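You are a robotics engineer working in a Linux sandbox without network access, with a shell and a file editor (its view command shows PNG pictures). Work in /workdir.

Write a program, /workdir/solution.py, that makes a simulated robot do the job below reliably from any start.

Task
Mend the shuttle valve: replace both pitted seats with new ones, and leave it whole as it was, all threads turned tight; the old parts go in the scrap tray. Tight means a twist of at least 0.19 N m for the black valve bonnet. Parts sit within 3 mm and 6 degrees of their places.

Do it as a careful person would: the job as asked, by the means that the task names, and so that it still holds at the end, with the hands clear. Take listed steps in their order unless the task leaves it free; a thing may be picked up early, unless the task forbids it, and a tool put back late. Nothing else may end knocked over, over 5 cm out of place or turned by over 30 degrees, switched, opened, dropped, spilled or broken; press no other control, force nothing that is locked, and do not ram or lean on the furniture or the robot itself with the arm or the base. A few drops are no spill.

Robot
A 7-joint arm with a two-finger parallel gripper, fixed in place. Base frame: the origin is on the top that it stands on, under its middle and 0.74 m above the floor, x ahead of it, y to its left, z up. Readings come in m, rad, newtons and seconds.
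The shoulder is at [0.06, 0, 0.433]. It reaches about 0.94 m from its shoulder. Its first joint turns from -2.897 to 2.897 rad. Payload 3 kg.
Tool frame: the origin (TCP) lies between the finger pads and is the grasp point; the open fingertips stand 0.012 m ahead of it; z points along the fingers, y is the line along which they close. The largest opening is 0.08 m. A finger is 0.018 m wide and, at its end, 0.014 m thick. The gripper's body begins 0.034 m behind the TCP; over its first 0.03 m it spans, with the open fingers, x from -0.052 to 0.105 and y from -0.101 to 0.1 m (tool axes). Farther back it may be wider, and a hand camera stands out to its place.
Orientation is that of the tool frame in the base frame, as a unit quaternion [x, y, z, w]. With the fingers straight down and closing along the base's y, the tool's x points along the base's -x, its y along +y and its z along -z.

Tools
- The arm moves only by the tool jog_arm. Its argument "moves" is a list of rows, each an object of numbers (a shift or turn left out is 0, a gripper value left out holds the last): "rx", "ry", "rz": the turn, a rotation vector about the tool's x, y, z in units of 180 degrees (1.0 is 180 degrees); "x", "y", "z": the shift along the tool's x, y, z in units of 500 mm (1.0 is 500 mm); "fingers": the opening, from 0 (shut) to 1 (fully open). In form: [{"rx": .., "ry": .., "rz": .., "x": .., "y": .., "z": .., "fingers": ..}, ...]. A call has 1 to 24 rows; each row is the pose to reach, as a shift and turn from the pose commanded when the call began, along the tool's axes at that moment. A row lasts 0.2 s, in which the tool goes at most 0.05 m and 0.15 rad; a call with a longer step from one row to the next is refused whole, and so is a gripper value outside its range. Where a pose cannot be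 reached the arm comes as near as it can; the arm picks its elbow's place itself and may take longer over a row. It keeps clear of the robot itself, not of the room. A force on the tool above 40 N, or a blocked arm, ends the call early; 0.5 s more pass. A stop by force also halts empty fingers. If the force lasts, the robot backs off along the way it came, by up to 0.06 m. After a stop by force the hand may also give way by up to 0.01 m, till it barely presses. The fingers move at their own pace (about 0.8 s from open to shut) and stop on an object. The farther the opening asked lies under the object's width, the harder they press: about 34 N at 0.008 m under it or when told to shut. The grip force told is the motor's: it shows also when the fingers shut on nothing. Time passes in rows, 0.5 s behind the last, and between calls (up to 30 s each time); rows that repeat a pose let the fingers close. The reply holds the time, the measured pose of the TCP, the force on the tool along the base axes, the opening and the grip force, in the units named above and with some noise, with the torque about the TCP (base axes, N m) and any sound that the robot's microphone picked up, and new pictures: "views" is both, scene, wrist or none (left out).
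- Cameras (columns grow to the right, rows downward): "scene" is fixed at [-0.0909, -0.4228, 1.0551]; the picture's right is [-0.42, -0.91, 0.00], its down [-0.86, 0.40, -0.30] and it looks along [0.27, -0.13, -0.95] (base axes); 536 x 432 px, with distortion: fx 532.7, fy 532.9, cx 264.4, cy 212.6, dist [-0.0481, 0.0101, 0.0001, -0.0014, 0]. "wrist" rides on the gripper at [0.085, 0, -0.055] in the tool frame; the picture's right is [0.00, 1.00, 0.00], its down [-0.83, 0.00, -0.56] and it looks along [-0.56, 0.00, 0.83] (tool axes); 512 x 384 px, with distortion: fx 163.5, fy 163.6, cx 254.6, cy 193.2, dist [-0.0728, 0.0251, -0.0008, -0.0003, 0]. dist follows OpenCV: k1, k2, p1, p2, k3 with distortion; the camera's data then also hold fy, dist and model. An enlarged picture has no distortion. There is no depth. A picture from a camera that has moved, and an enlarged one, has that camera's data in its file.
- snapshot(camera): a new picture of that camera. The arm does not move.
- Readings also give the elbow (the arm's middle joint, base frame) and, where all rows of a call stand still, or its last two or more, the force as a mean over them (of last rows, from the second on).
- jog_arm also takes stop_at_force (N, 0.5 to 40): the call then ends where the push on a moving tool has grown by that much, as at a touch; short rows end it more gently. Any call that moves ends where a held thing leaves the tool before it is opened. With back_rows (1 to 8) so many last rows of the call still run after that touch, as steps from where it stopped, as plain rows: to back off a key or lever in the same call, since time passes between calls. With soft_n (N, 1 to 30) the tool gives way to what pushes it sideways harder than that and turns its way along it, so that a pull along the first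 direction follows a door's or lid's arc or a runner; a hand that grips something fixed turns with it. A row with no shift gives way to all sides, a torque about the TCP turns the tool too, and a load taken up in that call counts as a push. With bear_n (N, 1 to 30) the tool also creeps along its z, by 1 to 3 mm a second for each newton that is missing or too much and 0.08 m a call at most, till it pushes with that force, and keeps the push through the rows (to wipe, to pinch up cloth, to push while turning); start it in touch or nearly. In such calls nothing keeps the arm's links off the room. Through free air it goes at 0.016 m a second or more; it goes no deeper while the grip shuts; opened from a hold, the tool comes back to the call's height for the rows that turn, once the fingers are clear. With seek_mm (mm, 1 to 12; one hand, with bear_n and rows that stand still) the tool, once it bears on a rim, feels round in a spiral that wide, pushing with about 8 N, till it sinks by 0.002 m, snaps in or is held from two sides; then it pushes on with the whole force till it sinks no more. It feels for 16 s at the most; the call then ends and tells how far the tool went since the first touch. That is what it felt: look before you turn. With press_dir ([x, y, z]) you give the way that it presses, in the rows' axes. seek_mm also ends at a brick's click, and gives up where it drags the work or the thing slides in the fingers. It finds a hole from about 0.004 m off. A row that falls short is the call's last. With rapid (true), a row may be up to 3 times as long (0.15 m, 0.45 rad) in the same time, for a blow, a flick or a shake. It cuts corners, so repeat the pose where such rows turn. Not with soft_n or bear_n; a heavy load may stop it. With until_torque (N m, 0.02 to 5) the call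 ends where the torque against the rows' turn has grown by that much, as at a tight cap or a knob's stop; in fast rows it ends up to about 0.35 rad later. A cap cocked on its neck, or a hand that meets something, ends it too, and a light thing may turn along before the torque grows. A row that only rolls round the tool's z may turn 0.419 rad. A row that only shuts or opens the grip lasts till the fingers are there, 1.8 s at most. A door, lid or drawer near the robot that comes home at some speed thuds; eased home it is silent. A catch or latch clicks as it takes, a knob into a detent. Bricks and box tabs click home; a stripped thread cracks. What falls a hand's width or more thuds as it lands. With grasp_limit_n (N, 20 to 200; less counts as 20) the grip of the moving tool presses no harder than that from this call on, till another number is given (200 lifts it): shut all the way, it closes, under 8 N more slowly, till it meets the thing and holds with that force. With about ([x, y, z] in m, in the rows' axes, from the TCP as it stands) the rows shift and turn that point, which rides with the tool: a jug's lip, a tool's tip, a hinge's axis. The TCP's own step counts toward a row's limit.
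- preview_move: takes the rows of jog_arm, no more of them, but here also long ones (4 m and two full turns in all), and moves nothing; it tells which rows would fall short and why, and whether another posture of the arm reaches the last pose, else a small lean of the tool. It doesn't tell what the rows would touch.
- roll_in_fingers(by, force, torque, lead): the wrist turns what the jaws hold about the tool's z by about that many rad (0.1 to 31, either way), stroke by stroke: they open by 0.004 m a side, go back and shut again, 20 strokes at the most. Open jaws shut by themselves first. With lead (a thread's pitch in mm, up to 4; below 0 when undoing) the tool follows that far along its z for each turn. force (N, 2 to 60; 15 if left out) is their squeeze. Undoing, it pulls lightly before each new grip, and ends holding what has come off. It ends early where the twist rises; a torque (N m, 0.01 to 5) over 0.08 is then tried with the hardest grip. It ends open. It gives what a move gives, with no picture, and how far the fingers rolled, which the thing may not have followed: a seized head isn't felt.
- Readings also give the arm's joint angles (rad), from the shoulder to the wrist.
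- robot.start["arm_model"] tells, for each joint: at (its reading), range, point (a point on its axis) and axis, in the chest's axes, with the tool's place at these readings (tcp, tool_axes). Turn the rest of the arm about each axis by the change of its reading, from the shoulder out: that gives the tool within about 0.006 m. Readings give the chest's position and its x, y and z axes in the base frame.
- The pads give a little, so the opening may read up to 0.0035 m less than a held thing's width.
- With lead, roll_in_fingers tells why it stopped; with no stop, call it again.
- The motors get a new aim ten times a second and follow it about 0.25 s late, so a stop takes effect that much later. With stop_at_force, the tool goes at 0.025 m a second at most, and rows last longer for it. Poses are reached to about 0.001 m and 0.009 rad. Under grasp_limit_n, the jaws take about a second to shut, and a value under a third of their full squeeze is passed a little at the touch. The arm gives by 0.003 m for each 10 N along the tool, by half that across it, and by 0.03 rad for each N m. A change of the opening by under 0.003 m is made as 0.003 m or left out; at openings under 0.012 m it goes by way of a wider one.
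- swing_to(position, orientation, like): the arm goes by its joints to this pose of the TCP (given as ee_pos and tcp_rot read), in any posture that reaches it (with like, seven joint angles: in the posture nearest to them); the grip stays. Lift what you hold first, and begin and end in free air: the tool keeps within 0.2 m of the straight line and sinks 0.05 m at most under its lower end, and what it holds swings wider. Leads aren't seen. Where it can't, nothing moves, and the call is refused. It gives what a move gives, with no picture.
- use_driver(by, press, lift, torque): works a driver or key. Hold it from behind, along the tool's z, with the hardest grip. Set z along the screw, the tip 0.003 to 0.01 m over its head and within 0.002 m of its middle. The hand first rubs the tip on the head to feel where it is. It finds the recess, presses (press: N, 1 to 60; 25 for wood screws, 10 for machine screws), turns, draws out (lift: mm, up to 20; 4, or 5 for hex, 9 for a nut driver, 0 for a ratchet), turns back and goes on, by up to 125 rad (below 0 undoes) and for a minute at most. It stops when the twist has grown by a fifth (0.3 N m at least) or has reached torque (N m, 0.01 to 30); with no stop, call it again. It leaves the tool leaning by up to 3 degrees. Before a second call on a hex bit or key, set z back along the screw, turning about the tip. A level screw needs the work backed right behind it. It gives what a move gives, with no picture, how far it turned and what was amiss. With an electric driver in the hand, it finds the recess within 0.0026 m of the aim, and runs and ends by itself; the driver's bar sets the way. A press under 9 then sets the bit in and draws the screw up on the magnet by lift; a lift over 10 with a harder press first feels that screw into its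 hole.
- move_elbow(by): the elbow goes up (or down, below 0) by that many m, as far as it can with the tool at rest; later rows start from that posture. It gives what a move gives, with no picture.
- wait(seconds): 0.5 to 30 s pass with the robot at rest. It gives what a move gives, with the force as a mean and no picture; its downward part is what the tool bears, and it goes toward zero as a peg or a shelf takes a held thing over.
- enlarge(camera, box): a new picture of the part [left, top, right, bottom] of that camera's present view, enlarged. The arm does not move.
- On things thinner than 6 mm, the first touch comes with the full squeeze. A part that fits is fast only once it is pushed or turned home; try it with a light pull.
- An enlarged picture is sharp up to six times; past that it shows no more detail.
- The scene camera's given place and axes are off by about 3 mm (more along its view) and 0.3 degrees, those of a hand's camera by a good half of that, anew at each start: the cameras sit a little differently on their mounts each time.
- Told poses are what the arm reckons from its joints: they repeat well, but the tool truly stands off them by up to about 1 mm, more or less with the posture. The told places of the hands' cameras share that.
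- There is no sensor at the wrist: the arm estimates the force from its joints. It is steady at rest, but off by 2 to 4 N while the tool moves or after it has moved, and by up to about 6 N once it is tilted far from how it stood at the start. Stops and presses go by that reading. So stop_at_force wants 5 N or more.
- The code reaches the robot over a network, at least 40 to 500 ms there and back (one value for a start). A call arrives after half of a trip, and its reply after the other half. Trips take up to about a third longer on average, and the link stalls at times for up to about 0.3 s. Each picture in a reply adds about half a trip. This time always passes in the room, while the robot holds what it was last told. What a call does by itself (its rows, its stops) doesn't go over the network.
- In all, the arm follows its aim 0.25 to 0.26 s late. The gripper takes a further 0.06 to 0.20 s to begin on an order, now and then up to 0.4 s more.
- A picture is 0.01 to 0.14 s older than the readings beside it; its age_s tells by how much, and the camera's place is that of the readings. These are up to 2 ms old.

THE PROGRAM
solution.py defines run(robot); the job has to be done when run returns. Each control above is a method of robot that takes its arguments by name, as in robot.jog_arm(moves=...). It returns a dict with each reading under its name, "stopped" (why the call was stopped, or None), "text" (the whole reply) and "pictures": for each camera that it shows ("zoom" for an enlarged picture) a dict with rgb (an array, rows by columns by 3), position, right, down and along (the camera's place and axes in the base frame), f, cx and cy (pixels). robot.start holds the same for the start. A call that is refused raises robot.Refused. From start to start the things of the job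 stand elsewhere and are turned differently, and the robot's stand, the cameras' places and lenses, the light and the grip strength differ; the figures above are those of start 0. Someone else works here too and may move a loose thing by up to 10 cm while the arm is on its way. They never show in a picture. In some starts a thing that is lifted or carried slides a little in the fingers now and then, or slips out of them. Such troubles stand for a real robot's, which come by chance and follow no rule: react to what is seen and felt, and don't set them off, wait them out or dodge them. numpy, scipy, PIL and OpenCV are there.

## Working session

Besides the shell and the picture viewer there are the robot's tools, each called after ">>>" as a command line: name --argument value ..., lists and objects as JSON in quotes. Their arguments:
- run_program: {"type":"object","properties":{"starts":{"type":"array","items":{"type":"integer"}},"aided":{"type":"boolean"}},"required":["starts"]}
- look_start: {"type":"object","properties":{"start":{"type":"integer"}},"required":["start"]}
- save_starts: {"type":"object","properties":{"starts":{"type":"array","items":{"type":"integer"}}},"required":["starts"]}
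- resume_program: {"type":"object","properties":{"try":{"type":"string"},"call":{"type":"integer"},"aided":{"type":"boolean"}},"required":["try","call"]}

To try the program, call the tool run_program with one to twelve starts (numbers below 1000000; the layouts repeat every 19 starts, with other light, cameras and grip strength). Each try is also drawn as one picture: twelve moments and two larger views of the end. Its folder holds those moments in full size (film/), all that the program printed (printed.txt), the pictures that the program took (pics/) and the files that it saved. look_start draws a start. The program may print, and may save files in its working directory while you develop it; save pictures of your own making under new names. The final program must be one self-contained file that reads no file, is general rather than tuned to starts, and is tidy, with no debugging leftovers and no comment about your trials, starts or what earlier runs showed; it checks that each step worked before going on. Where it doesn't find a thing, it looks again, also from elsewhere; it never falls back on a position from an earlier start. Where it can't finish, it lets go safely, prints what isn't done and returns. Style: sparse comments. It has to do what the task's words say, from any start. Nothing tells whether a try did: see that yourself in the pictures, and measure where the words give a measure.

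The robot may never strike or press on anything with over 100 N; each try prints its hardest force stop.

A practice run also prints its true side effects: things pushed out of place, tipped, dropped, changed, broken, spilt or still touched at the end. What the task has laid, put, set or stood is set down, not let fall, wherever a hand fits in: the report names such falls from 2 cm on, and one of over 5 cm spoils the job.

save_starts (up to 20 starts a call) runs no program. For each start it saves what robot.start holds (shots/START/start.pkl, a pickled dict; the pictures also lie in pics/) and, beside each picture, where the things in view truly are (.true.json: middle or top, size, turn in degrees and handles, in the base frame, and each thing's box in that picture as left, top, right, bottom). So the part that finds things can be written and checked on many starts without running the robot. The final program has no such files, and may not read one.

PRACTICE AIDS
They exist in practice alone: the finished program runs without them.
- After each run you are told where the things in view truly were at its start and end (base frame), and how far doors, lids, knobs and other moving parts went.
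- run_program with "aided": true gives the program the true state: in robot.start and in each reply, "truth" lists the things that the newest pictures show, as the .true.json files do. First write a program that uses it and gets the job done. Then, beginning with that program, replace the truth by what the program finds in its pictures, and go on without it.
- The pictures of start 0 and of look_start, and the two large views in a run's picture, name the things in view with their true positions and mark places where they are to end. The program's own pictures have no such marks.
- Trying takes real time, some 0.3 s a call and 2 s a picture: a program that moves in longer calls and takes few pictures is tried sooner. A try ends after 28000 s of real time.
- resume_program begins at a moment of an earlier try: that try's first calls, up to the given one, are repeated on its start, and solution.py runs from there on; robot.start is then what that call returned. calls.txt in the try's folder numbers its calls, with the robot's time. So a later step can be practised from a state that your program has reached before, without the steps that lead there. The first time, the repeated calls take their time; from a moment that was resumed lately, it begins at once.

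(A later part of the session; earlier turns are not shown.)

```bash
cd /workdir && cat src/h_job.py src/x_*.py
```

```text
def finger_reach(axes, direction):
    return TIP * abs(axes[:, 2] @ direction) + 0.009 * abs(axes[:, 0] @ direction)


def grip_point(pose, grip, axes):
    point = pose.at(grip.bare + finger_reach(axes, pose.axis))
    return flat(point, max(point[2], pose.heights()[0] + finger_reach(axes, UP) + 0.0015))


def above(point, floor):
    """The point, raised till what rests on that floor hangs clear of the things about."""
    return point + max(CARRY_HEIGHT - floor, 0.065) * UP


class Hand:
    """Picks, carries and sets down."""

    def __init__(self, arm, bench):
        self.arm, self.bench = arm, bench

    def ways_to_grip(self, thing, grip, leans):
        """Cost, stance and pose (its foot at either end, if it lies), best first."""
        pose, ways = thing.pose, []
        for end in (pose, pose.turned(math.pi)) if pose.lying and pose.part is not BONNET else (pose,):
            def points(axes, end=end):
                point = grip_point(end, grip, axes)
                return [point, above(point, end.heights()[0])]

            yaws = [end.yaw + math.pi] if end.lying else end.yaw + YAWS[::6] if end.part is BONNET else YAWS
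            found = self.arm.stances(points, hand_shape(grip.width + 0.02), yaws, leans, [thing.name])
            ways += [(cost, stance, end) for cost, stance in found]
        return sorted(ways, key=lambda way: way[0])

    def pick(self, thing, grip, leans=(0, -0.15, 0.15, 0.3)):
        """Grip the thing and lift it; tells whether it was there to be gripped."""
        arm, bench = self.arm, self.bench
        ways = self.ways_to_grip(thing, grip, leans)
        if not ways:
            raise Trouble(f"the hand cannot get at the {thing.name}")
        _, stance, pose = ways[0]
        floor, top = pose.heights()
        hover = above(grip_point(pose, grip, stance.axes), floor)
        arm.fingers(grip.width + 0.02)
        arm.travel(hover, stance)
        pose = bench.sight(pose, 0.015)
        if pose is not None:
            arm.glide(flat(grip_point(pose, grip, stance.axes), top + 0.03))
            pose = bench.sight(pose)
        if pose is not None:
            period = math.pi if pose.lying else math.pi / 3 if pose.part is BONNET else 0.001
            axes = stance.turned(math.remainder(pose.yaw - stance.yaw, period)).axes
            point = grip_point(pose, grip, axes)
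            arm.glide(flat(point, top + 0.02), axes)
            if arm.feel(arm.aim + flat(point - arm.position, point[2] - arm.aim[2])):
                arm.fingers(0.0)
                if arm.grips(grip.width):
                    self.lift(thing, pose)
                    return True
                arm.fingers(grip.width + 0.02)
        arm.glide(flat(arm.aim, hover[2]))
        bench.note(thing, None)
        return False

    def lift(self, thing, pose):
        arm = self.arm
        across = arm.axes[:, 1]
        arm.hold(pose.moved(across * (across @ (arm.position - pose.middle))))
        self.bench.note(thing, None)
        clear = above(arm.aim, pose.heights()[0])
        if not arm.feel(arm.aim + 0.015 * UP, force=12):
            raise Trouble(f"the {thing.name} is stuck")
        arm.glide(clear, step=0.012)

    def hand_place(self, point, axes):
        """Where the TCP is when the load, held with these axes, rests on that point."""
        load = self.arm.load.moved(0.0, axes)
        return point - flat(load.middle, load.heights()[0])

    def ways_to_put(self, point, leans, **options):
        def points(axes):
            place = self.hand_place(point, axes)
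            return [place, above(place, point[2])]

        return self.arm.stances(points, hand_shape(self.arm.width + 0.014), leans=leans, **options)

    def upright_lean(self):
        x, _, z = self.arm.load.axis
        lean = math.atan2(-x, -z)
        return lean if abs(lean) > 0.015 else 0.0

    def carry(self, point, stance):
        self.arm.travel(above(self.hand_place(point, stance.axes), point[2]), stance)

    def bottom(self):
        held = self.arm.held
        return held.foot if held.tilt < 0.06 else flat(held.middle, held.heights()[0])

    def lower(self, point, rim, slack=0.0025):
        """Bring the load down past the rim's height onto that point; tells whether it got there."""
        arm = self.arm
        arm.glide(arm.aim + flat(point, rim + 0.012) - self.bottom(), step=0.012)
        arm.feel(arm.aim + point - 0.0007 * UP - self.bottom(), step=0.004)
        return self.bottom()[2] < point[2] + slack

    def let_go(self, thing, point):
        """Open, rise, and look whether the thing rests on that point."""
        arm = self.arm
        pose = resting(thing.part, point, arm.held.yaw, arm.held.lying)
        arm.load = None
        arm.fingers(arm.width + 0.014)
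        arm.glide(flat(arm.aim, pose.heights()[1] + 0.035), step=0.012)
        self.bench.note(thing, self.bench.sight(pose, 0.008))
        arm.glide(above(flat(arm.aim, pose.heights()[1]), point[2]))
        return thing.pose is not None

    def set_aside(self, thing):
        """Put the held thing on a free spot of the bench."""
        for point in self.bench.free_spots():
            leans = (0, 0.15, -0.15) if self.arm.held.lying else (self.upright_lean(),)
            for _, stance in self.ways_to_put(point, leans)[:1]:
                self.carry(point, stance)
                self.bench.look_at_load()
                if self.lower(point, 0.012):
                    return self.let_go(thing, point)
                self.arm.glide(above(self.arm.aim, self.bottom()[2]))
        raise Trouble(f"there is no free place for the {thing.name}")

    def insert(self, thing, base, depth):
        """Put the held thing on or into the base, its foot that far under the base's top."""
        arm, bench = self.arm, self.bench
        foot = base.top - depth * UP
        for _ in range(6):
            ways = self.ways_to_put(foot, [self.upright_lean()], ignore=[t.name for t in bench.things if t.pose is base])
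            if not ways:
                raise Trouble(f"the {thing.name} cannot be brought to its place")
            stance = ways[0][1]
            self.carry(foot, stance)
            aside = rot_z(stance.yaw)[:, 0] * 0.04 * math.sin(max(stance.lean, 0))
            arm.glide(arm.aim + base.top + 0.03 * UP - aside - arm.held.foot)
            bench.look_at_load()
            if arm.held.tilt < 0.035:
                aim = flat((bench.sight(base) or base).foot, foot[2])
                if self.lower(aim, base.top[2], 0.005):
                    return self.let_go(thing, aim)
            arm.glide(above(arm.aim, self.bottom()[2]), step=0.012)
        raise Trouble(f"the {thing.name} would not go into its place")

    def tray_spot(self):
        """The handiest free point of the tray's floor, in the tray's frame, and the stance for it."""
        tray, options = self.bench.tray, []
        taken = [thing.pose.middle for thing in self.bench.things if thing.pose is not None]
        for local in sorted(grid((-0.03, 0.03, -0.048, 0.048, 0.0), (0.0, -0.027, 0.027), (0.0045,)), key=lambda p: abs(p[1])):
            if min(apart(taken, tray.world(local))) > 0.029:
                found = self.ways_to_put(tray.world(local), (0, 0.15, 0.3, 0.45), yaws=tray.yaw + YAWS[::3])
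                options += [(cost + 40 * abs(local[1]), local, stance) for cost, stance in found[:1]]
            if options and options[-1][0] < 1.5:
                break
        if not options:
            raise Trouble("there is no room in the tray")
        return min(options, key=lambda option: option[0])[1:]

    def discard(self, thing):
        """Set the held thing down in the tray."""
        bench = self.bench
        for _ in range(5):
            (local, stance), planned = self.tray_spot(), bench.tray
            self.carry(planned.world(local), stance)
            bench.look_at_load()
            bench.find_tray()
            if apart(bench.tray.outline(), planned.outline()).max() < 0.006:
                point = bench.tray.world(local)
                if self.lower(point, bench.tray.top[2]):
                    return self.let_go(thing, point)
                self.arm.glide(above(self.arm.aim, self.bottom()[2]))
        raise Trouble(f"the {thing.name} cannot be put in the tray")


class Job:
    def __init__(self, robot):
        self.arm = Arm(robot)
        self.bench = Bench(self.arm, Eyes(robot, self.arm))
        self.hand = Hand(self.arm, self.bench)

    def persist(self, thing, done, step):
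        """Repeat a step with a thing, and find the thing again, till it is where it should be."""
        for _ in range(8):
            if thing.pose is None:
                self.bench.search(thing)
            if done():
                return
            try:
                step()
            except Lost:
                self.arm.glide(flat(self.arm.aim, max(self.arm.aim[2], 0.2)))
        raise Trouble(f"the {thing.name} is not in its place")

    def scrap(self, seat, grip):
        def done():
            return (np.abs(self.bench.tray.local(seat.pose.middle)) < (0.062, 0.042, 0.025)).all()

        def step():
            if self.hand.pick(seat, SEAT_MIDDLE if seat.pose.lying else grip):
                self.hand.discard(seat)

        self.persist(seat, done, step)

    def fit(self, thing, grip, base, depth, or_on_bench=False):
        hand = self.hand

        def done():
            pose = thing.pose
            if or_on_bench and pose.heights()[0] < 0.003:
                return True
            return not pose.lying and np.linalg.norm(pose.foot - base.top + depth * UP) < 0.004

        def step():
            hold = SHUTTLE_BODY if thing.part is SHUTTLE and thing.pose.lying else grip
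            if not thing.pose.lying:
                if hand.pick(thing, hold):
                    hand.insert(thing, base, depth)
            elif hand.ways_to_grip(thing, hold, RAISING_LEANS):
                if hand.pick(thing, hold, RAISING_LEANS):
                    hand.insert(thing, base, depth)
            elif hand.pick(thing, hold):
                hand.set_aside(thing)

        self.persist(thing, done, step)

    def valve_stance(self, yaws=YAWS):
        """The middle of a half turn that the hand can make on the bonnet."""
        bench = self.bench
        point = bench.neck.foot + BONNET_GRIP * UP
        return self.arm.stance(lambda axes: [point, point + 0.08 * UP], hand_shape(0.056), yaws=yaws,
                               turns=(0, -1.8, -0.9, 0.9, 1.8), ignore=[thing.name for thing in bench.things])

    def reach_bonnet(self, side):
        """Lower the open fingers round the bonnet's flats, at that end of the half turn."""
        arm, bench = self.arm, self.bench
        pose = bench.bonnet.pose
        stance = self.valve_stance(pose.yaw + YAWS[3::6]).turned(side * math.pi / 2)
        arm.fingers(0.056)
        arm.travel(pose.top + 0.06 * UP, stance)
        for reach in (0.012, 0.004):
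            pose = bench.sight(pose, reach)
            if pose is None:
                raise Trouble("the bonnet is not seen on the valve")
            arm.glide(pose.top + 0.025 * UP, stance.turned(math.remainder(pose.yaw - stance.yaw, math.pi / 3)).axes)
        bench.note(bench.bonnet, pose)
        if not arm.feel(pose.at(BONNET_GRIP)):
            raise Trouble("the fingers do not pass the bonnet")

    def turn_bonnet(self, angle, follow=True, **options):
        """Turn the gripped bonnet along its thread; tells whether that went without a stop."""
        arm = self.arm
        return arm.move(arm.aim + follow * angle / math.tau * PITCH * UP, rot_z(angle) @ arm.aim_axes, **options)

    def regrip(self, angle):
        arm = self.arm
        turns = np.r_[np.linspace(0, angle, 9), angle]
        path = [(arm.aim, rot_z(turn) @ arm.aim_axes, 0.054) for turn in turns]
        if not arm.play(path + [(*path[-1][:2], 0.0)]) or not arm.grips(BONNET_HEX.width):
            raise Trouble("the fingers do not hold the bonnet")

    def unscrew(self):
        arm, bonnet = self.arm, self.bench.bonnet
        self.reach_bonnet(-1)
        arm.fingers(0.0)
        for count in range(STROKES + 6):
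            if not arm.grips(BONNET_HEX.width) or not self.turn_bonnet(HALF_TURN, count < STROKES):
                raise Trouble("the bonnet does not turn")
            rest = arm.aim
            if count >= STROKES and arm.move(rest + 0.008 * UP, step=0.001, stop_at_force=10):
                self.hand.lift(bonnet, Pose(BONNET, arm.position - BONNET_GRIP * UP, rot_z(arm.yaw)))
                return
            if count >= STROKES:
                arm.glide(rest)
            self.regrip(-HALF_TURN)
        raise Trouble("the bonnet does not come off")

    def cover(self):
        arm, bench, hand = self.arm, self.bench, self.hand
        foot = bench.neck.foot + THREAD * UP

        def step():
            if not hand.pick(bench.bonnet, BONNET_HEX):
                return
            arm.travel(foot + (BONNET_GRIP + 0.08) * UP, self.valve_stance().turned(math.pi / 2))
            for _ in range(4):
                bench.look_at_load()
                aim = flat((bench.sight(bench.neck) or bench.neck).foot, foot[2])
                if hand.lower(aim, bench.new[1].pose.top[2]):
                    hand.let_go(bench.bonnet, aim)
                    return
                arm.glide(flat(arm.aim, foot[2] + BONNET_GRIP + 0.08), step=0.012)
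            raise Trouble("the bonnet does not go on")

        self.persist(bench.bonnet, lambda: np.linalg.norm(bench.bonnet.pose.foot - foot) < 0.005, step)

    def tighten(self):
        """Screw the bonnet down till its flats wedge the jaws apart, which takes well over the twist asked."""
        arm, bench = self.arm, self.bench
        self.reach_bonnet(1)
        arm.fingers(0.0, grasp_limit_n=22)
        flats, left, lowest = arm.gap, HALF_TURN, arm.aim[2] - THREAD
        for _ in range(3 * STROKES):
            start, centre = arm.yaw, arm.aim
            if not self.turn_bonnet(-left, arm.aim[2] > lowest + 1e-4, until_torque=0.5):
                arm.move(flat(centre, arm.aim[2]), tool_axes(arm.yaw - 0.13), turn=0.02)
            say("tight?", arm.reading["moment"], arm.gap)
            if arm.gap > flats + 0.0012:
                break
            left -= wrap(start - arm.yaw - 1) + 1
            if left < 0.15:
                self.regrip(HALF_TURN)
                left += HALF_TURN
        else:
            raise Trouble("the bonnet does not get tight")
        yaw = arm.yaw
        arm.fingers(0.056, grasp_limit_n=200)
        arm.glide(arm.aim + 0.055 * UP)
        bench.note(bench.bonnet, bench.sight(Pose(BONNET, bench.neck.foot, rot_z(yaw))))

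    def open(self):
        bonnet = self.bench.bonnet
        self.unscrew()
        self.hand.set_aside(bonnet)

    def mend(self):
        bench = self.bench
        bench.survey()
        self.open()
        self.scrap(bench.old[0], SEAT_MIDDLE)
        self.fit(bench.shuttle, SHUTTLE_PIN, bench.holder, 0.013, or_on_bench=True)
        self.scrap(bench.old[1], SEAT_TOP)
        self.fit(bench.new[0], SEAT_TOP, bench.neck, 0.0085)
        self.fit(bench.shuttle, SHUTTLE_PIN, bench.new[0].pose, 0.013)
        self.fit(bench.new[1], SEAT_MIDDLE, bench.shuttle.pose, 0.013)
        self.cover()
        self.tighten()
def _truth(job,name): return [t for t in job.arm.robot.things if name in t['name']]
def _ctr(t): return np.array(t.get('centre',t.get('top')))
def _survey(self):
    arm=self.arm; robot=arm.robot; T={}
    def learn():
        for t in robot.things: T[(t['name'],tuple(np.round(_ctr(t)[:2],2)) if t['name']=='new seat' else 'top' in t)]=t
    learn()
    sc=robot.start['pictures']['scene']; C=sc['position']-sc['along']*sc['position'][2]/sc['along'][2]
    arm.room['clutter']=Solid.level(0.27)
    az=arm.kin.azimuth(C); r=np.clip(apart(C,arm.kin.shoulder),0.4,0.62); ok=False
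    robot.tag='survey'
    for da in (-0.25,0.25):
        P=flat(arm.kin.shoulder,0.40)+r*np.array([math.cos(az+da),math.sin(az+da),0])
        arm.travel(P,arm.stance(lambda a:[P],arm.shape(),yaws=[az+da+math.pi],leans=(0.45,0.3,0.15,0)))
        if not ok: robot.tag='fingers'; ok=self.eyes.calibrate(); say('calibrated',ok,self.eyes.mount*1e3)
        robot.tag='survey'
        robot.snapshot(camera='wrist'); learn()
        robot.snapshot(camera='scene'); learn()
    robot.tag=''
    del arm.room['clutter']
    b=T[('black valve bonnet',False)]; V=flat(b['centre']); vy=math.radians(b['yaw'])
    l=T[('shuttle valve leaflet',False)]; ly=math.radians(l['yaw']); L=flat(l['centre'])-rot_z(ly)@[0,0.0965,0]
    arm.room['leaflet']=Solid.box(L,ly,(-0.21,0.21),(0,0.193),0.265,[(*unit(np.array([0,-0.265,0.14])),0.003)])
    arm.room['ports']=Solid.box(V,vy,(-0.061,0.061),(-0.012,0.012),0.048)
    arm.room['neck']=Solid.post(V,0.0163,0.0665)
    self.body=Pose(BODY,V,rot_z(vy)); self.neck=Pose(NECK,V+.054*UP,rot_z(vy)); self.holder=Pose(HOLDER,self.body.world([-.18,-.01,0]),rot_z(vy))
    self.note_fixture('valve',self.body); self.note_fixture('holder',self.holder)
    self.note(self.bonnet,Pose(BONNET,V+.054*UP,rot_z(vy)))
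    for th,z in((self.old[0],.093),(self.shuttle,.067),(self.old[1],.058)): self.note(th,Pose(th.part,V+z*UP))
    for th,t in zip(self.new,[t for k,t in T.items() if k[0]=='new seat']): self.note(th,Pose(SEAT,flat(t['centre'])))
    t=[t for k,t in T.items() if k[0]=='scrap tray'][0]; say(t)
    self.tray=self.note_fixture('tray',Pose(TRAY,flat(_ctr(t)),rot_z(math.radians(t['yaw']))))
def _search(self,thing):
    robot=self.arm.robot; robot.tag='search'; say('SEARCH',thing.name); print('search',thing.name)
    self.arm.robot.wait(seconds=2.0)
    for cam in('wrist','scene'):
        robot.snapshot(camera=cam)
        c=_truth(self,{'steel':'new seat','rust':'pitted','brass':'brass','black':'black'}[thing.finish])
        c=[t for t in c if all(o.pose is None or o.finish!=thing.finish or np.linalg.norm(o.pose.middle-_ctr(t))>.012 for o in self.things)]
        say(c); print(' ',cam,[(t['centre'],t['tilt']) for t in c])
        for t in c[:1]:
            z=t['centre'][2]-(thing.part.radius if t['tilt']>45 else .045 if thing.part is BONNET else thing.part.height/2)
            p=self.identify(thing,flat(_ctr(t),z),cam)
            if p: self.note(thing,p); robot.tag=''; return
    raise Trouble('search failed')
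def _search_tray(self):
    robot=self.arm.robot; robot.tag='search'; say('SEARCH tray'); print('search tray'); robot.snapshot(camera='wrist'); robot.tag=''
    t=_truth(self,'scrap tray')[0]; return Pose(TRAY,flat(_ctr(t)),rot_z(math.radians(t['yaw'])))
def _free_spots(self):
    from scipy.spatial import Delaunay
    L=self.arm.room['leaflet']
    P=[t.pose.foot for t in self.new if t.pose]+[self.body.foot,self.holder.foot,self.tray.foot,np.zeros(3)]
    hull=Delaunay(np.array(P)[:,:2]); g=grid(span(.9,.02),span(.9,.02),[0.]); g=g[hull.find_simplex(g[:,:2])>=0]
    free=np.min([s.distance(g+.01*UP) for n,s in self.arm.room.items() if n!='bench'],0)
    r=apart(g,self.arm.kin.shoulder); sc=np.minimum(free,.13)-.1*apart(g,self.body.foot)-np.maximum(.36-r,0)-np.maximum(r-.68,0)
    say('park',g[sc.argmax()],free[sc.argmax()])
    return g[np.argsort(-sc)[:40:8]]
Bench.survey=_survey; Bench.search=_search; Bench.search_tray=_search_tray; Bench.free_spots=_free_spots
def zoom(robot,arm,P,half,tag):
    R=arm.axes; c=arm.position+R@[0.085,0,-0.055]; d=R.T@(np.array(P)-c)
    z=d@[-0.5627,0,0.8267]; x=d[1]/z; y=d@[-0.8267,0,-0.5627]/z
    k=1-0.0728*(x*x+y*y)+0.0251*(x*x+y*y)**2; u,v=254.6+163.5*x*k,193.2+163.5*y*k; h=163.5*half/z
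    robot.tag=tag
    robot.enlarge(camera='wrist',box=[int(u-h*4/3),int(v-h),int(u+h*4/3),int(v+h)])
def run(robot):
    robot=Spy(robot)
    try: collect(robot)
    finally: robot.save()
def collect(robot):
    arm=Arm(robot); T={}
    def learn():
        for t in robot.things:
            T[(t['name'],tuple(np.round(t.get('centre',t.get('top'))[:2],2)) if t['name']=='new seat' else 'top' in t)]=t
    learn()
    sc=robot.start['pictures']['scene']; C=sc['position']-sc['along']*sc['position'][2]/sc['along'][2]
    say('centre',C)
    arm.room['clutter']=Solid.level(0.27)
    az=arm.kin.azimuth(C); r=np.clip(apart(C,arm.kin.shoulder),0.4,0.62)
    for da in (-0.25,0.25):
        P=flat(arm.kin.shoulder,0.40)+r*np.array([math.cos(az+da),math.sin(az+da),0])
        st=arm.stance(lambda a:[P],yaws=[az+da+math.pi],leans=(0.45,0.3,0.15,0))
        arm.travel(P,st)
        robot.tag='survey'
        robot.snapshot(camera='wrist'); learn()
        robot.snapshot(camera='scene'); learn()
        for box in ([60,20,270,180],[242,20,452,180],[60,160,270,320],[242,160,452,320]):
            robot.tag='tile'; robot.enlarge(camera='wrist',box=box); learn()
    del arm.room['clutter']
    b=T[('black valve bonnet',False)]; V=flat(b['centre']); vy=math.radians(b['yaw'])
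    l=T[('shuttle valve leaflet',False)]; ly=math.radians(l['yaw']); L=flat(l['centre'])-rot_z(ly)@[0,0.0965,0]
    n=unit(np.array([0,-0.265,0.14]))
    arm.room['leaflet']=Solid.box(L,ly,(-0.21,0.21),(0,0.193),0.265,[(*n,0.003)])
    arm.room['valve']=Solid.box(V,vy,(-0.07,0.07),(-0.04,0.04),0.054)
    arm.room['stack']=Solid.post(V,0.021,0.147)
    say('valve',V,vy,'leaflet',L,ly)
    sts=arm.stances(lambda a:[flat(V,0.122),flat(V,0.2)],ignore=['stack'],rolls=np.radians([-90,-45,0,45,90]))
    st=sts[0][1]; say('stance',sts[0][0],st.yaw,st.q7)
    for k,roll in enumerate((-math.pi/2,0,math.pi/2)):
        s=Stance(st.yaw-roll,0,st.q7+roll)
        arm.travel(flat(V,0.2),s)
        zoom(robot,arm,flat(V,0.135),0.035,'cap_high')
        arm.glide(flat(V,0.17))
        zoom(robot,arm,flat(V,0.135),0.028,'cap')
        arm.glide(flat(V,0.2))
    zoom(robot,arm,arm.position,0.045,'fingers')
    arm.fingers(0.04); zoom(robot,arm,arm.position,0.03,'fingers')
    arm.fingers(0.045)
    spots=[('seat',flat(t['centre'],0.022)) for k,t in T.items() if k[0]=='new seat']+[('holder',V+rot_z(vy)@[-0.18,-0.01,0.016])]
    for tag,P in spots:
        sts=arm.stances(lambda a:[P,P+0.11*UP],leans=(0,-0.15,0.15,0.3))
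        st=sts[0][1]; say('stance',tag,P,sts[0][0],st.yaw,st.lean,st.q7)
        arm.travel(P+0.11*UP,st)
        robot.tag=tag+'_wide'; robot.snapshot(camera='wrist')
        zoom(robot,arm,P,0.05,tag+'_high')
        arm.glide(P+0.035*UP)
        zoom(robot,arm,P-0.008*UP,0.028,tag)
        arm.glide(P+0.11*UP)
    t=[t for k,t in T.items() if k[0]=='scrap tray'][0]; P=flat(t.get('centre',t.get('top')),0.027)
    P=P-unit(flat(P-arm.kin.shoulder))*(0.04 if apart(P,arm.kin.shoulder)>0.75 else 0)
    sts=arm.stances(lambda a:[P,P+0.11*UP],leans=(0,0.15,0.3,0.45))
    st=sts[0][1]; say('stance tray',P,sts[0][0],st.yaw,st.lean,st.q7)
    arm.travel(P+0.11*UP,st)
    robot.tag='tray_wide'; robot.snapshot(camera='wrist')
    arm.glide(P+0.03*UP); arm.glide(P+0.11*UP)
import pickle
_LOG=open('trace.txt','w')
def say(*a): print(*a,file=_LOG,flush=True)
class Spy:
    def __init__(s, robot):
        s._r = robot; s.start = robot.start; s.Refused = robot.Refused; s.log = []; s.tag=''; s.last=robot.start; s.n=0
        s.things = robot.start.get('truth')
    def __getattr__(s, name):
        def f(**kw):
            try: r = getattr(s._r, name)(**kw)
            except s.Refused as e:
                say('   REFUSED', name, e); raise
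            s.n+=1
            if r.get('truth') is not None and r.get('pictures'): s.things = r['truth']
            if 'ee_pos' in r:
                s.last=r
                extra=[l[:110] for l in r['text'].split('\n') if not l.startswith(('time_s','ee_pos','tcp_rot','force:','moment:','finger_gap','grasp_force','joint angles','elbow','chest','joints allow','mean','stopped'))]
                say('  #%d'%s.n,name[:5],'t',r['time_s'],r['ee_pos'],'F',r['force'],'Mz',r['moment'][2],'g',r['finger_gap'],'q',np.round(r['joint angles'],2).tolist(),(r['stopped'] or '')[:60],extra or '')
            for k,p in (r.get('pictures') or {}).items():
                p=dict(p); p['rgb']=cv2.imencode('.png',p['rgb'])[1]
                s.log.append(dict(n=s.n,tag=s.tag,cam=kw.get('camera',k),zoom=k=='zoom',pic=p,truth=r.get('truth'),reading={a:s.last[a] for a in('ee_pos','tcp_rot','finger_gap','joint angles','time_s')}))
            return r
        return f
    def save(s): pickle.dump(s.log,open('log.pkl','wb'))
def run(robot):
    robot=Spy(robot); arm=Arm(robot); k=arm.kin
    V=np.array([0.152,-0.286,0]); az=k.azimuth(V)
    def sw(P,yaw,swv):
        q7=wrap(az-yaw+math.pi+swv+0.8)-0.8; R=tool_axes(yaw); q=k.inverse(P,R,q7)
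        if q is None: print('noik',P[2],round(yaw,2),swv); return False
        try:
            r=robot.swing_to(position=P.tolist(),orientation=Rotation.from_matrix(R).as_quat().tolist(),like=q.tolist()); res=np.round(r['joint angles'],2); 
        except robot.Refused as e: res=str(e)
        print(np.round(P,2),round(wrap(yaw-az),2),swv,q.round(2),res)
        return not isinstance(res,str)
    home=lambda: sw(V*1.3+[0,0,0.33],az+math.pi,0)
    for swv in (0,0.3,0.5,0.75,-0.5):
        for dy in (math.pi,math.pi/2,0.3):
            for z in (0.2,):
                home()
                sw(flat(V,z),az+dy,swv)
_NAMES={id(v):k for k,v in list(globals().items()) if isinstance(v,Part)}
_match=match; _SPY=[]
def match(picture,guesses,reach,freedoms,screens=(),**k):
    r=_match(picture,guesses,reach,freedoms,screens,**k); g=guesses[len(guesses)//2]
    say('     match',_NAMES.get(id(g.part)),'sup %.2f'%r.support,'foot',(r.foot*1e3).round(1).tolist(),'d',((r.foot-g.foot)*1e3).round(1).tolist(),'tilt %.1f yaw %.1f'%(math.degrees(r.tilt),math.degrees(r.yaw)))
    if _SPY and _SPY[0].log: _SPY[0].log[-1].setdefault('fits',[]).append(dict(part=_NAMES.get(id(g.part)),foot=r.foot,axes=r.axes,support=r.support,guess=(g.foot,g.axes),cam=picture.position,pts=r.edges(picture,screens).points,screens=[(_NAMES.get(id(s.part)),s.foot,s.axes) for s in screens]))
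    return r
def _wrap(cls,name):
    f=getattr(cls,name)
    def g(self,*a,**k):
        say('==',name,*[getattr(x,'name','') for x in a])
        try: return f(self,*a,**k)
        except Trouble as e:
            if not getattr(e,'told',0): say('!!',name,e); print('!!',name,*[getattr(x,'name','') for x in a],e,'t',_SPY[0].last['time_s'],'#',_SPY[0].n); e.told=1
            raise
    setattr(cls,name,g)
for _n in 'pick insert let_go lower discard set_aside'.split(): _wrap(Hand,_n)
for _n in 'unscrew cover tighten'.split(): _wrap(Job,_n)
def run(robot):
    robot=Spy(robot); _SPY[:]=[robot]
    try: Job(robot).mend(); print('done t',robot.last['time_s'])
    except Trouble as e: print('FAILED',e)
    finally: robot.save()
```

```bash
cd /workdir; cat tr.sh dev.py tools.py layouts.py fits.py mont.py; ls runs; grep -n "force\b\|40 N\|stopp\|blocked" runs/018_start10/trace.txt | head
```

```text
#!/bin/bash
# tr.sh RUN [sed range]
cat runs/$1*/trace.txt | sed -E 's/ q \[[^]]*\]//; s/\[.(zoom|pictures|true|truth).*$//; s/, /,/g' | cut -c1-${W:-170} | sed -n "${2:-1,\$}p"
import glob as _g
for _f in sorted(_g.glob('src/[a-w]_*.py')): exec(compile(open(_f).read(),_f,'exec'))
from tools import logs, show
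import pickle
def draw(pic,*edges,scale=1):
    im=cv2.resize(pic.rgb.clip(0,255).astype(np.uint8),None,fx=scale,fy=scale,interpolation=cv2.INTER_CUBIC)
    for e,c in zip(edges,[(0,255,0),(0,255,255),(255,0,255),(255,255,0)]*5):
        P=e.points if hasattr(e,'points') else e
        for u,v in (pic.project(P)+0.5)*scale-0.5:
            if 0<=u<im.shape[1]-1 and 0<=v<im.shape[0]-1: im[int(round(v)),int(round(u))]=c
    return im
def tool(e): return np.array(e['reading']['ee_pos']),Rotation.from_quat(e['reading']['tcp_rot']).as_matrix()
def runs(pat='01[35]_start*'):
    for n,L in logs(pat):
        f=[e for e in L if e['tag']=='fingers']
        if not f: continue
        m=[]
        for e in f:
            p,R=tool(e); pic=Picture(e['pic']); s,sup=camera_shift(pic,p,R,e['reading']['finger_gap'])
            if sup>.8: m.append((pic.position-p)@R+s)
        for e in L:
            e['P']=Picture(e['pic'])
            if e['cam']=='wrist': p,R=tool(e); e['P'].position=p+R@np.mean(m,0)
        yield n,L
import numpy as np, json, cv2, pickle
from PIL import Image
def load(png):
    d=json.load(open(png[:-4]+'.json')); d['rgb']=np.array(Image.open(png).convert('RGB'))
    for k in('position','right','down','along'): d[k]=np.array(d[k],float)
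    return d
def proj(c,P):
    d=np.asarray(P,float)-c['position']; z=d@c['along']; x=d@c['right']/z; y=d@c['down']/z
    if 'dist' in c:
        k1,k2,p1,p2,k3=c['dist']; r=x*x+y*y; k=1+k1*r+k2*r*r+k3*r**3
        x,y=x*k+2*p1*x*y+p2*(r+2*x*x), y*k+p1*(r+2*y*y)+2*p2*x*y
    return np.stack([c['cx']+c['f']*x,c['cy']+c.get('fy',c['f'])*y],-1)
def ray(c,u,v):
    K=np.array([[c['f'],0,c['cx']],[0,c.get('fy',c['f']),c['cy']],[0,0,1]])
    x,y=cv2.undistortPoints(np.array([[[u,v]]],float),K,np.array(c.get('dist',[0]*5),float))[0,0]
    return c['along']+x*c['right']+y*c['down']
def at(c,u,v,z):
    d=ray(c,u,v); return c['position']+d*(z-c['position'][2])/d[2]
def ortho(c,ctr,half,z,n=500,grid=0.01):
    g=np.linspace(-half,half,n); X,Y=np.meshgrid(ctr[0]+g,ctr[1]-g)
    uv=proj(c,np.stack([X,Y,X*0+z],-1)).astype(np.float32)
    im=cv2.remap(c['rgb'],uv[...,0],uv[...,1],cv2.INTER_LINEAR)
    if grid:
        o=im.copy()
        for k in range(-int(half/grid),int(half/grid)+1):
            p=int(round((k*grid+half)/(2*half)*(n-1))); col=(0,255,255) if k%5==0 else (0,160,0)
            cv2.line(o,(p,0),(p,n),col); cv2.line(o,(0,p),(n,p),col)
        im=cv2.addWeighted(im,.7,o,.3,0)
    return Image.fromarray(im)
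import glob
def logs(pat):
    for f in sorted(glob.glob(f'runs/{pat}/log.pkl')):
        L=pickle.load(open(f,'rb'))
        for e in L:
            e['pic']['rgb']=cv2.imdecode(e['pic']['rgb'],1)
        yield f.split('/')[1],L
def show(ims,cols,scale=1,out='v/a.png'):
    from mont import mont
    mont([Image.fromarray(i) if isinstance(i,np.ndarray) else i for i in ims],out,cols,scale)
import glob,json,pickle,re,numpy as np
def truth(k):
    T={}
    for f in glob.glob(f'shots/{k}/pics/*.true.json'):
        for t in json.load(open(f))['things']: T[(t['name'],tuple(t.get('centre',t.get('top'))[:2]) if t['name']=='new seat' else 0)]=t
    for f in glob.glob(f'runs/*_start{k}/log.pkl'):
        try: L=pickle.load(open(f,'rb'))
        except Exception: continue
        if not isinstance(L,list): continue
        for e in L[:12]:
            if isinstance(e,dict) and e.get('tag') in('survey','tile'):
                for t in e['truth'] or []: T[(t['name'],tuple(t.get('centre',t.get('top'))[:2]) if t['name']=='new seat' else 0)]=t
    return list(T.values())
if __name__=='__main__':
    A={k:truth(k) for k in range(19)}; pickle.dump(A,open('layouts.pkl','wb'))
    for k,T in A.items(): print(k,sorted(t['name'][:6] for t in T))
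# fits.py RUN [call numbers or part names] -> v/a.png
from dev import *
import sys
def panels(run,sel,scale=1):
    for n,L in logs(run+'*'):
        for e in L:
            F=e.get('fits',[])
            if str(e['n']) in sel or any(f['part'] in sel for f in F) or e['tag'] in sel:
                pic=Picture(e['pic'])
                if F: pic.position=F[-1]['cam']
                im=draw(pic,*[f['pts'] for f in F],scale=scale)
                cv2.putText(im,'%s #%d '%(n,e['n'])+' '.join('%s %.2f'%(f['part'],f['support']) for f in F),(4,14),0,.45,(255,255,0),1)
                yield im
if __name__=='__main__':
    ims=list(panels(sys.argv[1],sys.argv[2:])); print(len(ims)); show(ims[:12],3 if len(ims)<10 else 4,1 if len(ims)<10 else .75)
import sys
from PIL import Image
def mont(files,out,cols=2,scale=1.0):
    ims=[Image.open(f).convert('RGB') if isinstance(f,str) else f for f in files]
    w=max(i.width for i in ims);h=max(i.height for i in ims)
    rows=(len(ims)+cols-1)//cols
    M=Image.new('RGB',(w*cols,h*rows))
    for k,i in enumerate(ims): M.paste(i,((k%cols)*w,(k//cols)*h))
    if scale!=1: M=M.resize((int(M.width*scale),int(M.height*scale)),Image.LANCZOS)
    M.save(out)
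if __name__=='__main__':
    mont(sys.argv[4:],sys.argv[1],int(sys.argv[2]),float(sys.argv[3]))
002_start0
003_start2
004_start2
005_start2
006_start2
007_start2
008_start2
009_start2
010_start2
011_start2
012_start2
013_start13
013_start16
013_start6
014_start13
015_start0
015_start1
015_start2
015_start3
015_start4
015_start5
015_start7
015_start8
016_start0
017_start0
017_start1
017_start2
018_start10
018_start11
018_start12
018_start9
46:  #45 jog_a t 127.8 [0.2195, -0.3607, 0.068] F [-2.0, -0.8, -3.8] Mz -0.12 g 0.0359 q [-1.14, 0.54, -0.01, 2.62, -0.02, -0.02, -1.66] stopped in row 7: the force on the tool passed its limit at  ['stops so far: 1, the hardest at 40 N']
47:  #46 wait t 129.1 [0.2195, -0.3607, 0.068] F [-1.8, -0.8, -3.3] Mz -0.12 g 0.0359 q [-1.14, 0.54, -0.01, 2.62, -0.02, -0.02, -1.66]  ['stops so far: 1, the hardest at 40 N']
48:  #47 jog_a t 130.1 [0.2197, -0.3614, 0.0705] F [-0.5, -0.2, -3.2] Mz -0.03 g 0.0359 q [-1.14, 0.53, -0.01, 2.62, -0.02, -0.01, -1.66]  ['stops so far: 1, the hardest at 40 N']
49:  #48 jog_a t 131.8 [0.2194, -0.3611, 0.0679] F [0.1, -0.5, -2.8] Mz -0.01 g 0.0359 q [-1.14, 0.54, -0.01, 2.62, -0.03, -0.02, -1.66] stopped in row 3: the force on the tool changed by as much a ['stops so far: 1, the hardest at 40 N']
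50:  #49 wait t 133.2 [0.2194, -0.3611, 0.0679] F [-0.1, -0.6, -2.6] Mz -0.01 g 0.0359 q [-1.14, 0.54, -0.01, 2.62, -0.03, -0.02, -1.66]  ['stops so far: 1, the hardest at 40 N']
52:  #50 jog_a t 134.4 [0.2195, -0.3612, 0.068] F [0.2, -0.6, 0.3] Mz -0.02 g 0.0499 q [-1.14, 0.54, -0.01, 2.62, -0.03, -0.02, -1.66]  ['stops so far: 1, the hardest at 40 N']
53:  #51 jog_a t 136.4 [0.219, -0.3609, 0.1279] F [-1.0, -1.3, -0.4] Mz -0.12 g 0.0499 q [-1.16, 0.32, -0.0, 2.7, -0.03, 0.12, -1.66]  ['stops so far: 1, the hardest at 40 N']
55:  #53 jog_a t 139.1 [0.2187, -0.3606, 0.2028] F [-2.0, -2.1, 0.0] Mz -0.17 g 0.0499 q [-1.16, 0.05, 0.01, 2.74, -0.02, 0.34, -1.67]  ['stops so far: 1, the hardest at 40 N']
57:  #54 jog_a t 140.1 [0.2189, -0.3611, 0.2029] F [-2.7, -1.2, -0.3] Mz -0.14 g 0.0439 q [-1.16, 0.06, 0.01, 2.74, -0.02, 0.35, -1.67]  ['stops so far: 1, the hardest at 40 N']
58:  #55 swing t 142.0 [0.2092, -0.5447, 0.1986] F [-0.8, -0.1, -0.3] Mz -0.11 g 0.0439 q [-1.29, 0.42, -0.02, 2.16, 0.01, 0.56, -1.67]  ['stops so far: 1, the hardest at 40 N']
```

View /workdir/start0/pics/000_scene.png

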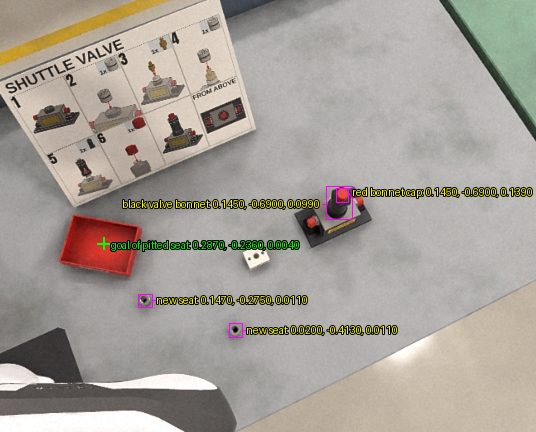

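```bash
cd /workdir && sed -n 30,56p runs/018_start10/trace.txt | cut -c1-330; cat runs/018_start10/printed.txt; sed -n 40,48p runs/018_start10/calls.txt | cut -c1-300
```

```text
  #32 jog_a t 94.3 [0.1432, -0.691, 0.1275] F [-1.3, -0.4, 0.0] Mz -0.15 g 0.0359 q [-1.39, 0.88, -0.07, 1.56, 0.09, 0.71, 1.12]  
  #33 jog_a t 99.7 [0.1452, -0.6899, 0.1283] F [0.1, 1.5, 0.1] Mz -0.24 g 0.0359 q [-1.86, 0.96, 0.5, 1.53, -0.58, 0.8, -1.66]  
  #34 jog_a t 104.4 [0.1438, -0.6903, 0.1281] F [0.1, 0.1, 0.7] Mz -0.19 g 0.0359 q [-1.39, 0.87, -0.07, 1.56, 0.09, 0.71, 1.12]  
  #35 jog_a t 109.9 [0.1441, -0.6902, 0.128] F [1.8, 0.2, 2.0] Mz 0.01 g 0.0359 q [-1.87, 0.96, 0.5, 1.53, -0.58, 0.8, -1.66]  
  #36 jog_a t 112.5 [0.1435, -0.6903, 0.1353] F [-2.6, -1.2, -2.6] Mz -0.18 g 0.0359 q [-1.87, 0.95, 0.5, 1.54, -0.57, 0.8, -1.66]  
  #37 jog_a t 113.9 [0.1437, -0.69, 0.1509] F [-1.7, -1.1, -3.1] Mz -0.12 g 0.0359 q [-1.87, 0.92, 0.51, 1.56, -0.56, 0.82, -1.66]  
  #38 jog_a t 115.7 [0.1432, -0.6904, 0.2012] F [-1.3, -0.8, -3.5] Mz -0.19 g 0.0359 q [-1.9, 0.82, 0.54, 1.58, -0.51, 0.89, -1.69]  
== set_aside bonnet
park [ 0.22 -0.36  0.  ] 0.10199419177103414
  #39 swing t 117.7 [0.2352, -0.5259, 0.1907] F [-1.2, -0.5, -3.1] Mz -0.03 g 0.0359 q [-1.51, 0.44, 0.26, 2.16, -0.23, 0.61, -1.7]  
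  #40 swing t 119.7 [0.2206, -0.3599, 0.2003] F [-1.5, -0.7, -3.3] Mz 0.06 g 0.0359 q [-1.14, 0.06, -0.01, 2.74, -0.01, 0.34, -1.67]  
  #41 swing t 120.8 [0.2201, -0.36, 0.1781] F [-0.4, -1.0, -2.6] Mz -0.01 g 0.0359 q [-1.14, 0.14, -0.01, 2.74, -0.01, 0.27, -1.67]  
  #42 wait t 122.1 [0.22, -0.3599, 0.178] F [-0.4, -0.7, -2.6] Mz -0.01 g 0.0359 q [-1.14, 0.14, -0.01, 2.74, -0.01, 0.27, -1.67]  
     match BONNET sup 0.61 foot [220.2, -359.4, 110.3] d [0.5, 0.6, 0.3] tilt 0.3 yaw -149.9
== lower  
  #44 jog_a t 125.3 [0.22, -0.3606, 0.092] F [-1.3, -0.5, -2.4] Mz -0.15 g 0.0359 q [-1.14, 0.46, -0.01, 2.66, -0.02, 0.03, -1.66]  
  #45 jog_a t 127.8 [0.2195, -0.3607, 0.068] F [-2.0, -0.8, -3.8] Mz -0.12 g 0.0359 q [-1.14, 0.54, -0.01, 2.62, -0.02, -0.02, -1.66] stopped in row 7: the force on the tool passed its limit at  ['stops so far: 1, the hardest at 40 N']
  #46 wait t 129.1 [0.2195, -0.3607, 0.068] F [-1.8, -0.8, -3.3] Mz -0.12 g 0.0359 q [-1.14, 0.54, -0.01, 2.62, -0.02, -0.02, -1.66]  ['stops so far: 1, the hardest at 40 N']
  #47 jog_a t 130.1 [0.2197, -0.3614, 0.0705] F [-0.5, -0.2, -3.2] Mz -0.03 g 0.0359 q [-1.14, 0.53, -0.01, 2.62, -0.02, -0.01, -1.66]  ['stops so far: 1, the hardest at 40 N']
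  #48 jog_a t 131.8 [0.2194, -0.3611, 0.0679] F [0.1, -0.5, -2.8] Mz -0.01 g 0.0359 q [-1.14, 0.54, -0.01, 2.62, -0.03, -0.02, -1.66] stopped in row 3: the force on the tool changed by as much a ['stops so far: 1, the hardest at 40 N']
  #49 wait t 133.2 [0.2194, -0.3611, 0.0679] F [-0.1, -0.6, -2.6] Mz -0.01 g 0.0359 q [-1.14, 0.54, -0.01, 2.62, -0.03, -0.02, -1.66]  ['stops so far: 1, the hardest at 40 N']
== let_go bonnet 
  #50 jog_a t 134.4 [0.2195, -0.3612, 0.068] F [0.2, -0.6, 0.3] Mz -0.02 g 0.0499 q [-1.14, 0.54, -0.01, 2.62, -0.03, -0.02, -1.66]  ['stops so far: 1, the hardest at 40 N']
  #51 jog_a t 136.4 [0.219, -0.3609, 0.1279] F [-1.0, -1.3, -0.4] Mz -0.12 g 0.0499 q [-1.16, 0.32, -0.0, 2.7, -0.03, 0.12, -1.66]  ['stops so far: 1, the hardest at 40 N']
     match BONNET sup 0.67 foot [219.5, -360.4, 0.0] d [-0.5, -0.4, 0.0] tilt 0.0 yaw -149.7
  #53 jog_a t 139.1 [0.2187, -0.3606, 0.2028] F [-2.0, -2.1, 0.0] Mz -0.17 g 0.0499 q [-1.16, 0.05, 0.01, 2.74, -0.02, 0.34, -1.67]  ['stops so far: 1, the hardest at 40 N']
== pick old upper seat 
!! tighten the arm cannot follow t 423.0 # 242
FAILED the arm cannot follow
40 119.7 s swing_to
41 120.8 s swing_to
42 122.1 s wait
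43 122.4 s enlarge
44 125.3 s jog_arm
45 127.8 s jog_arm
46 129.1 s wait
47 130.1 s jog_arm
48 131.8 s jog_arm
```

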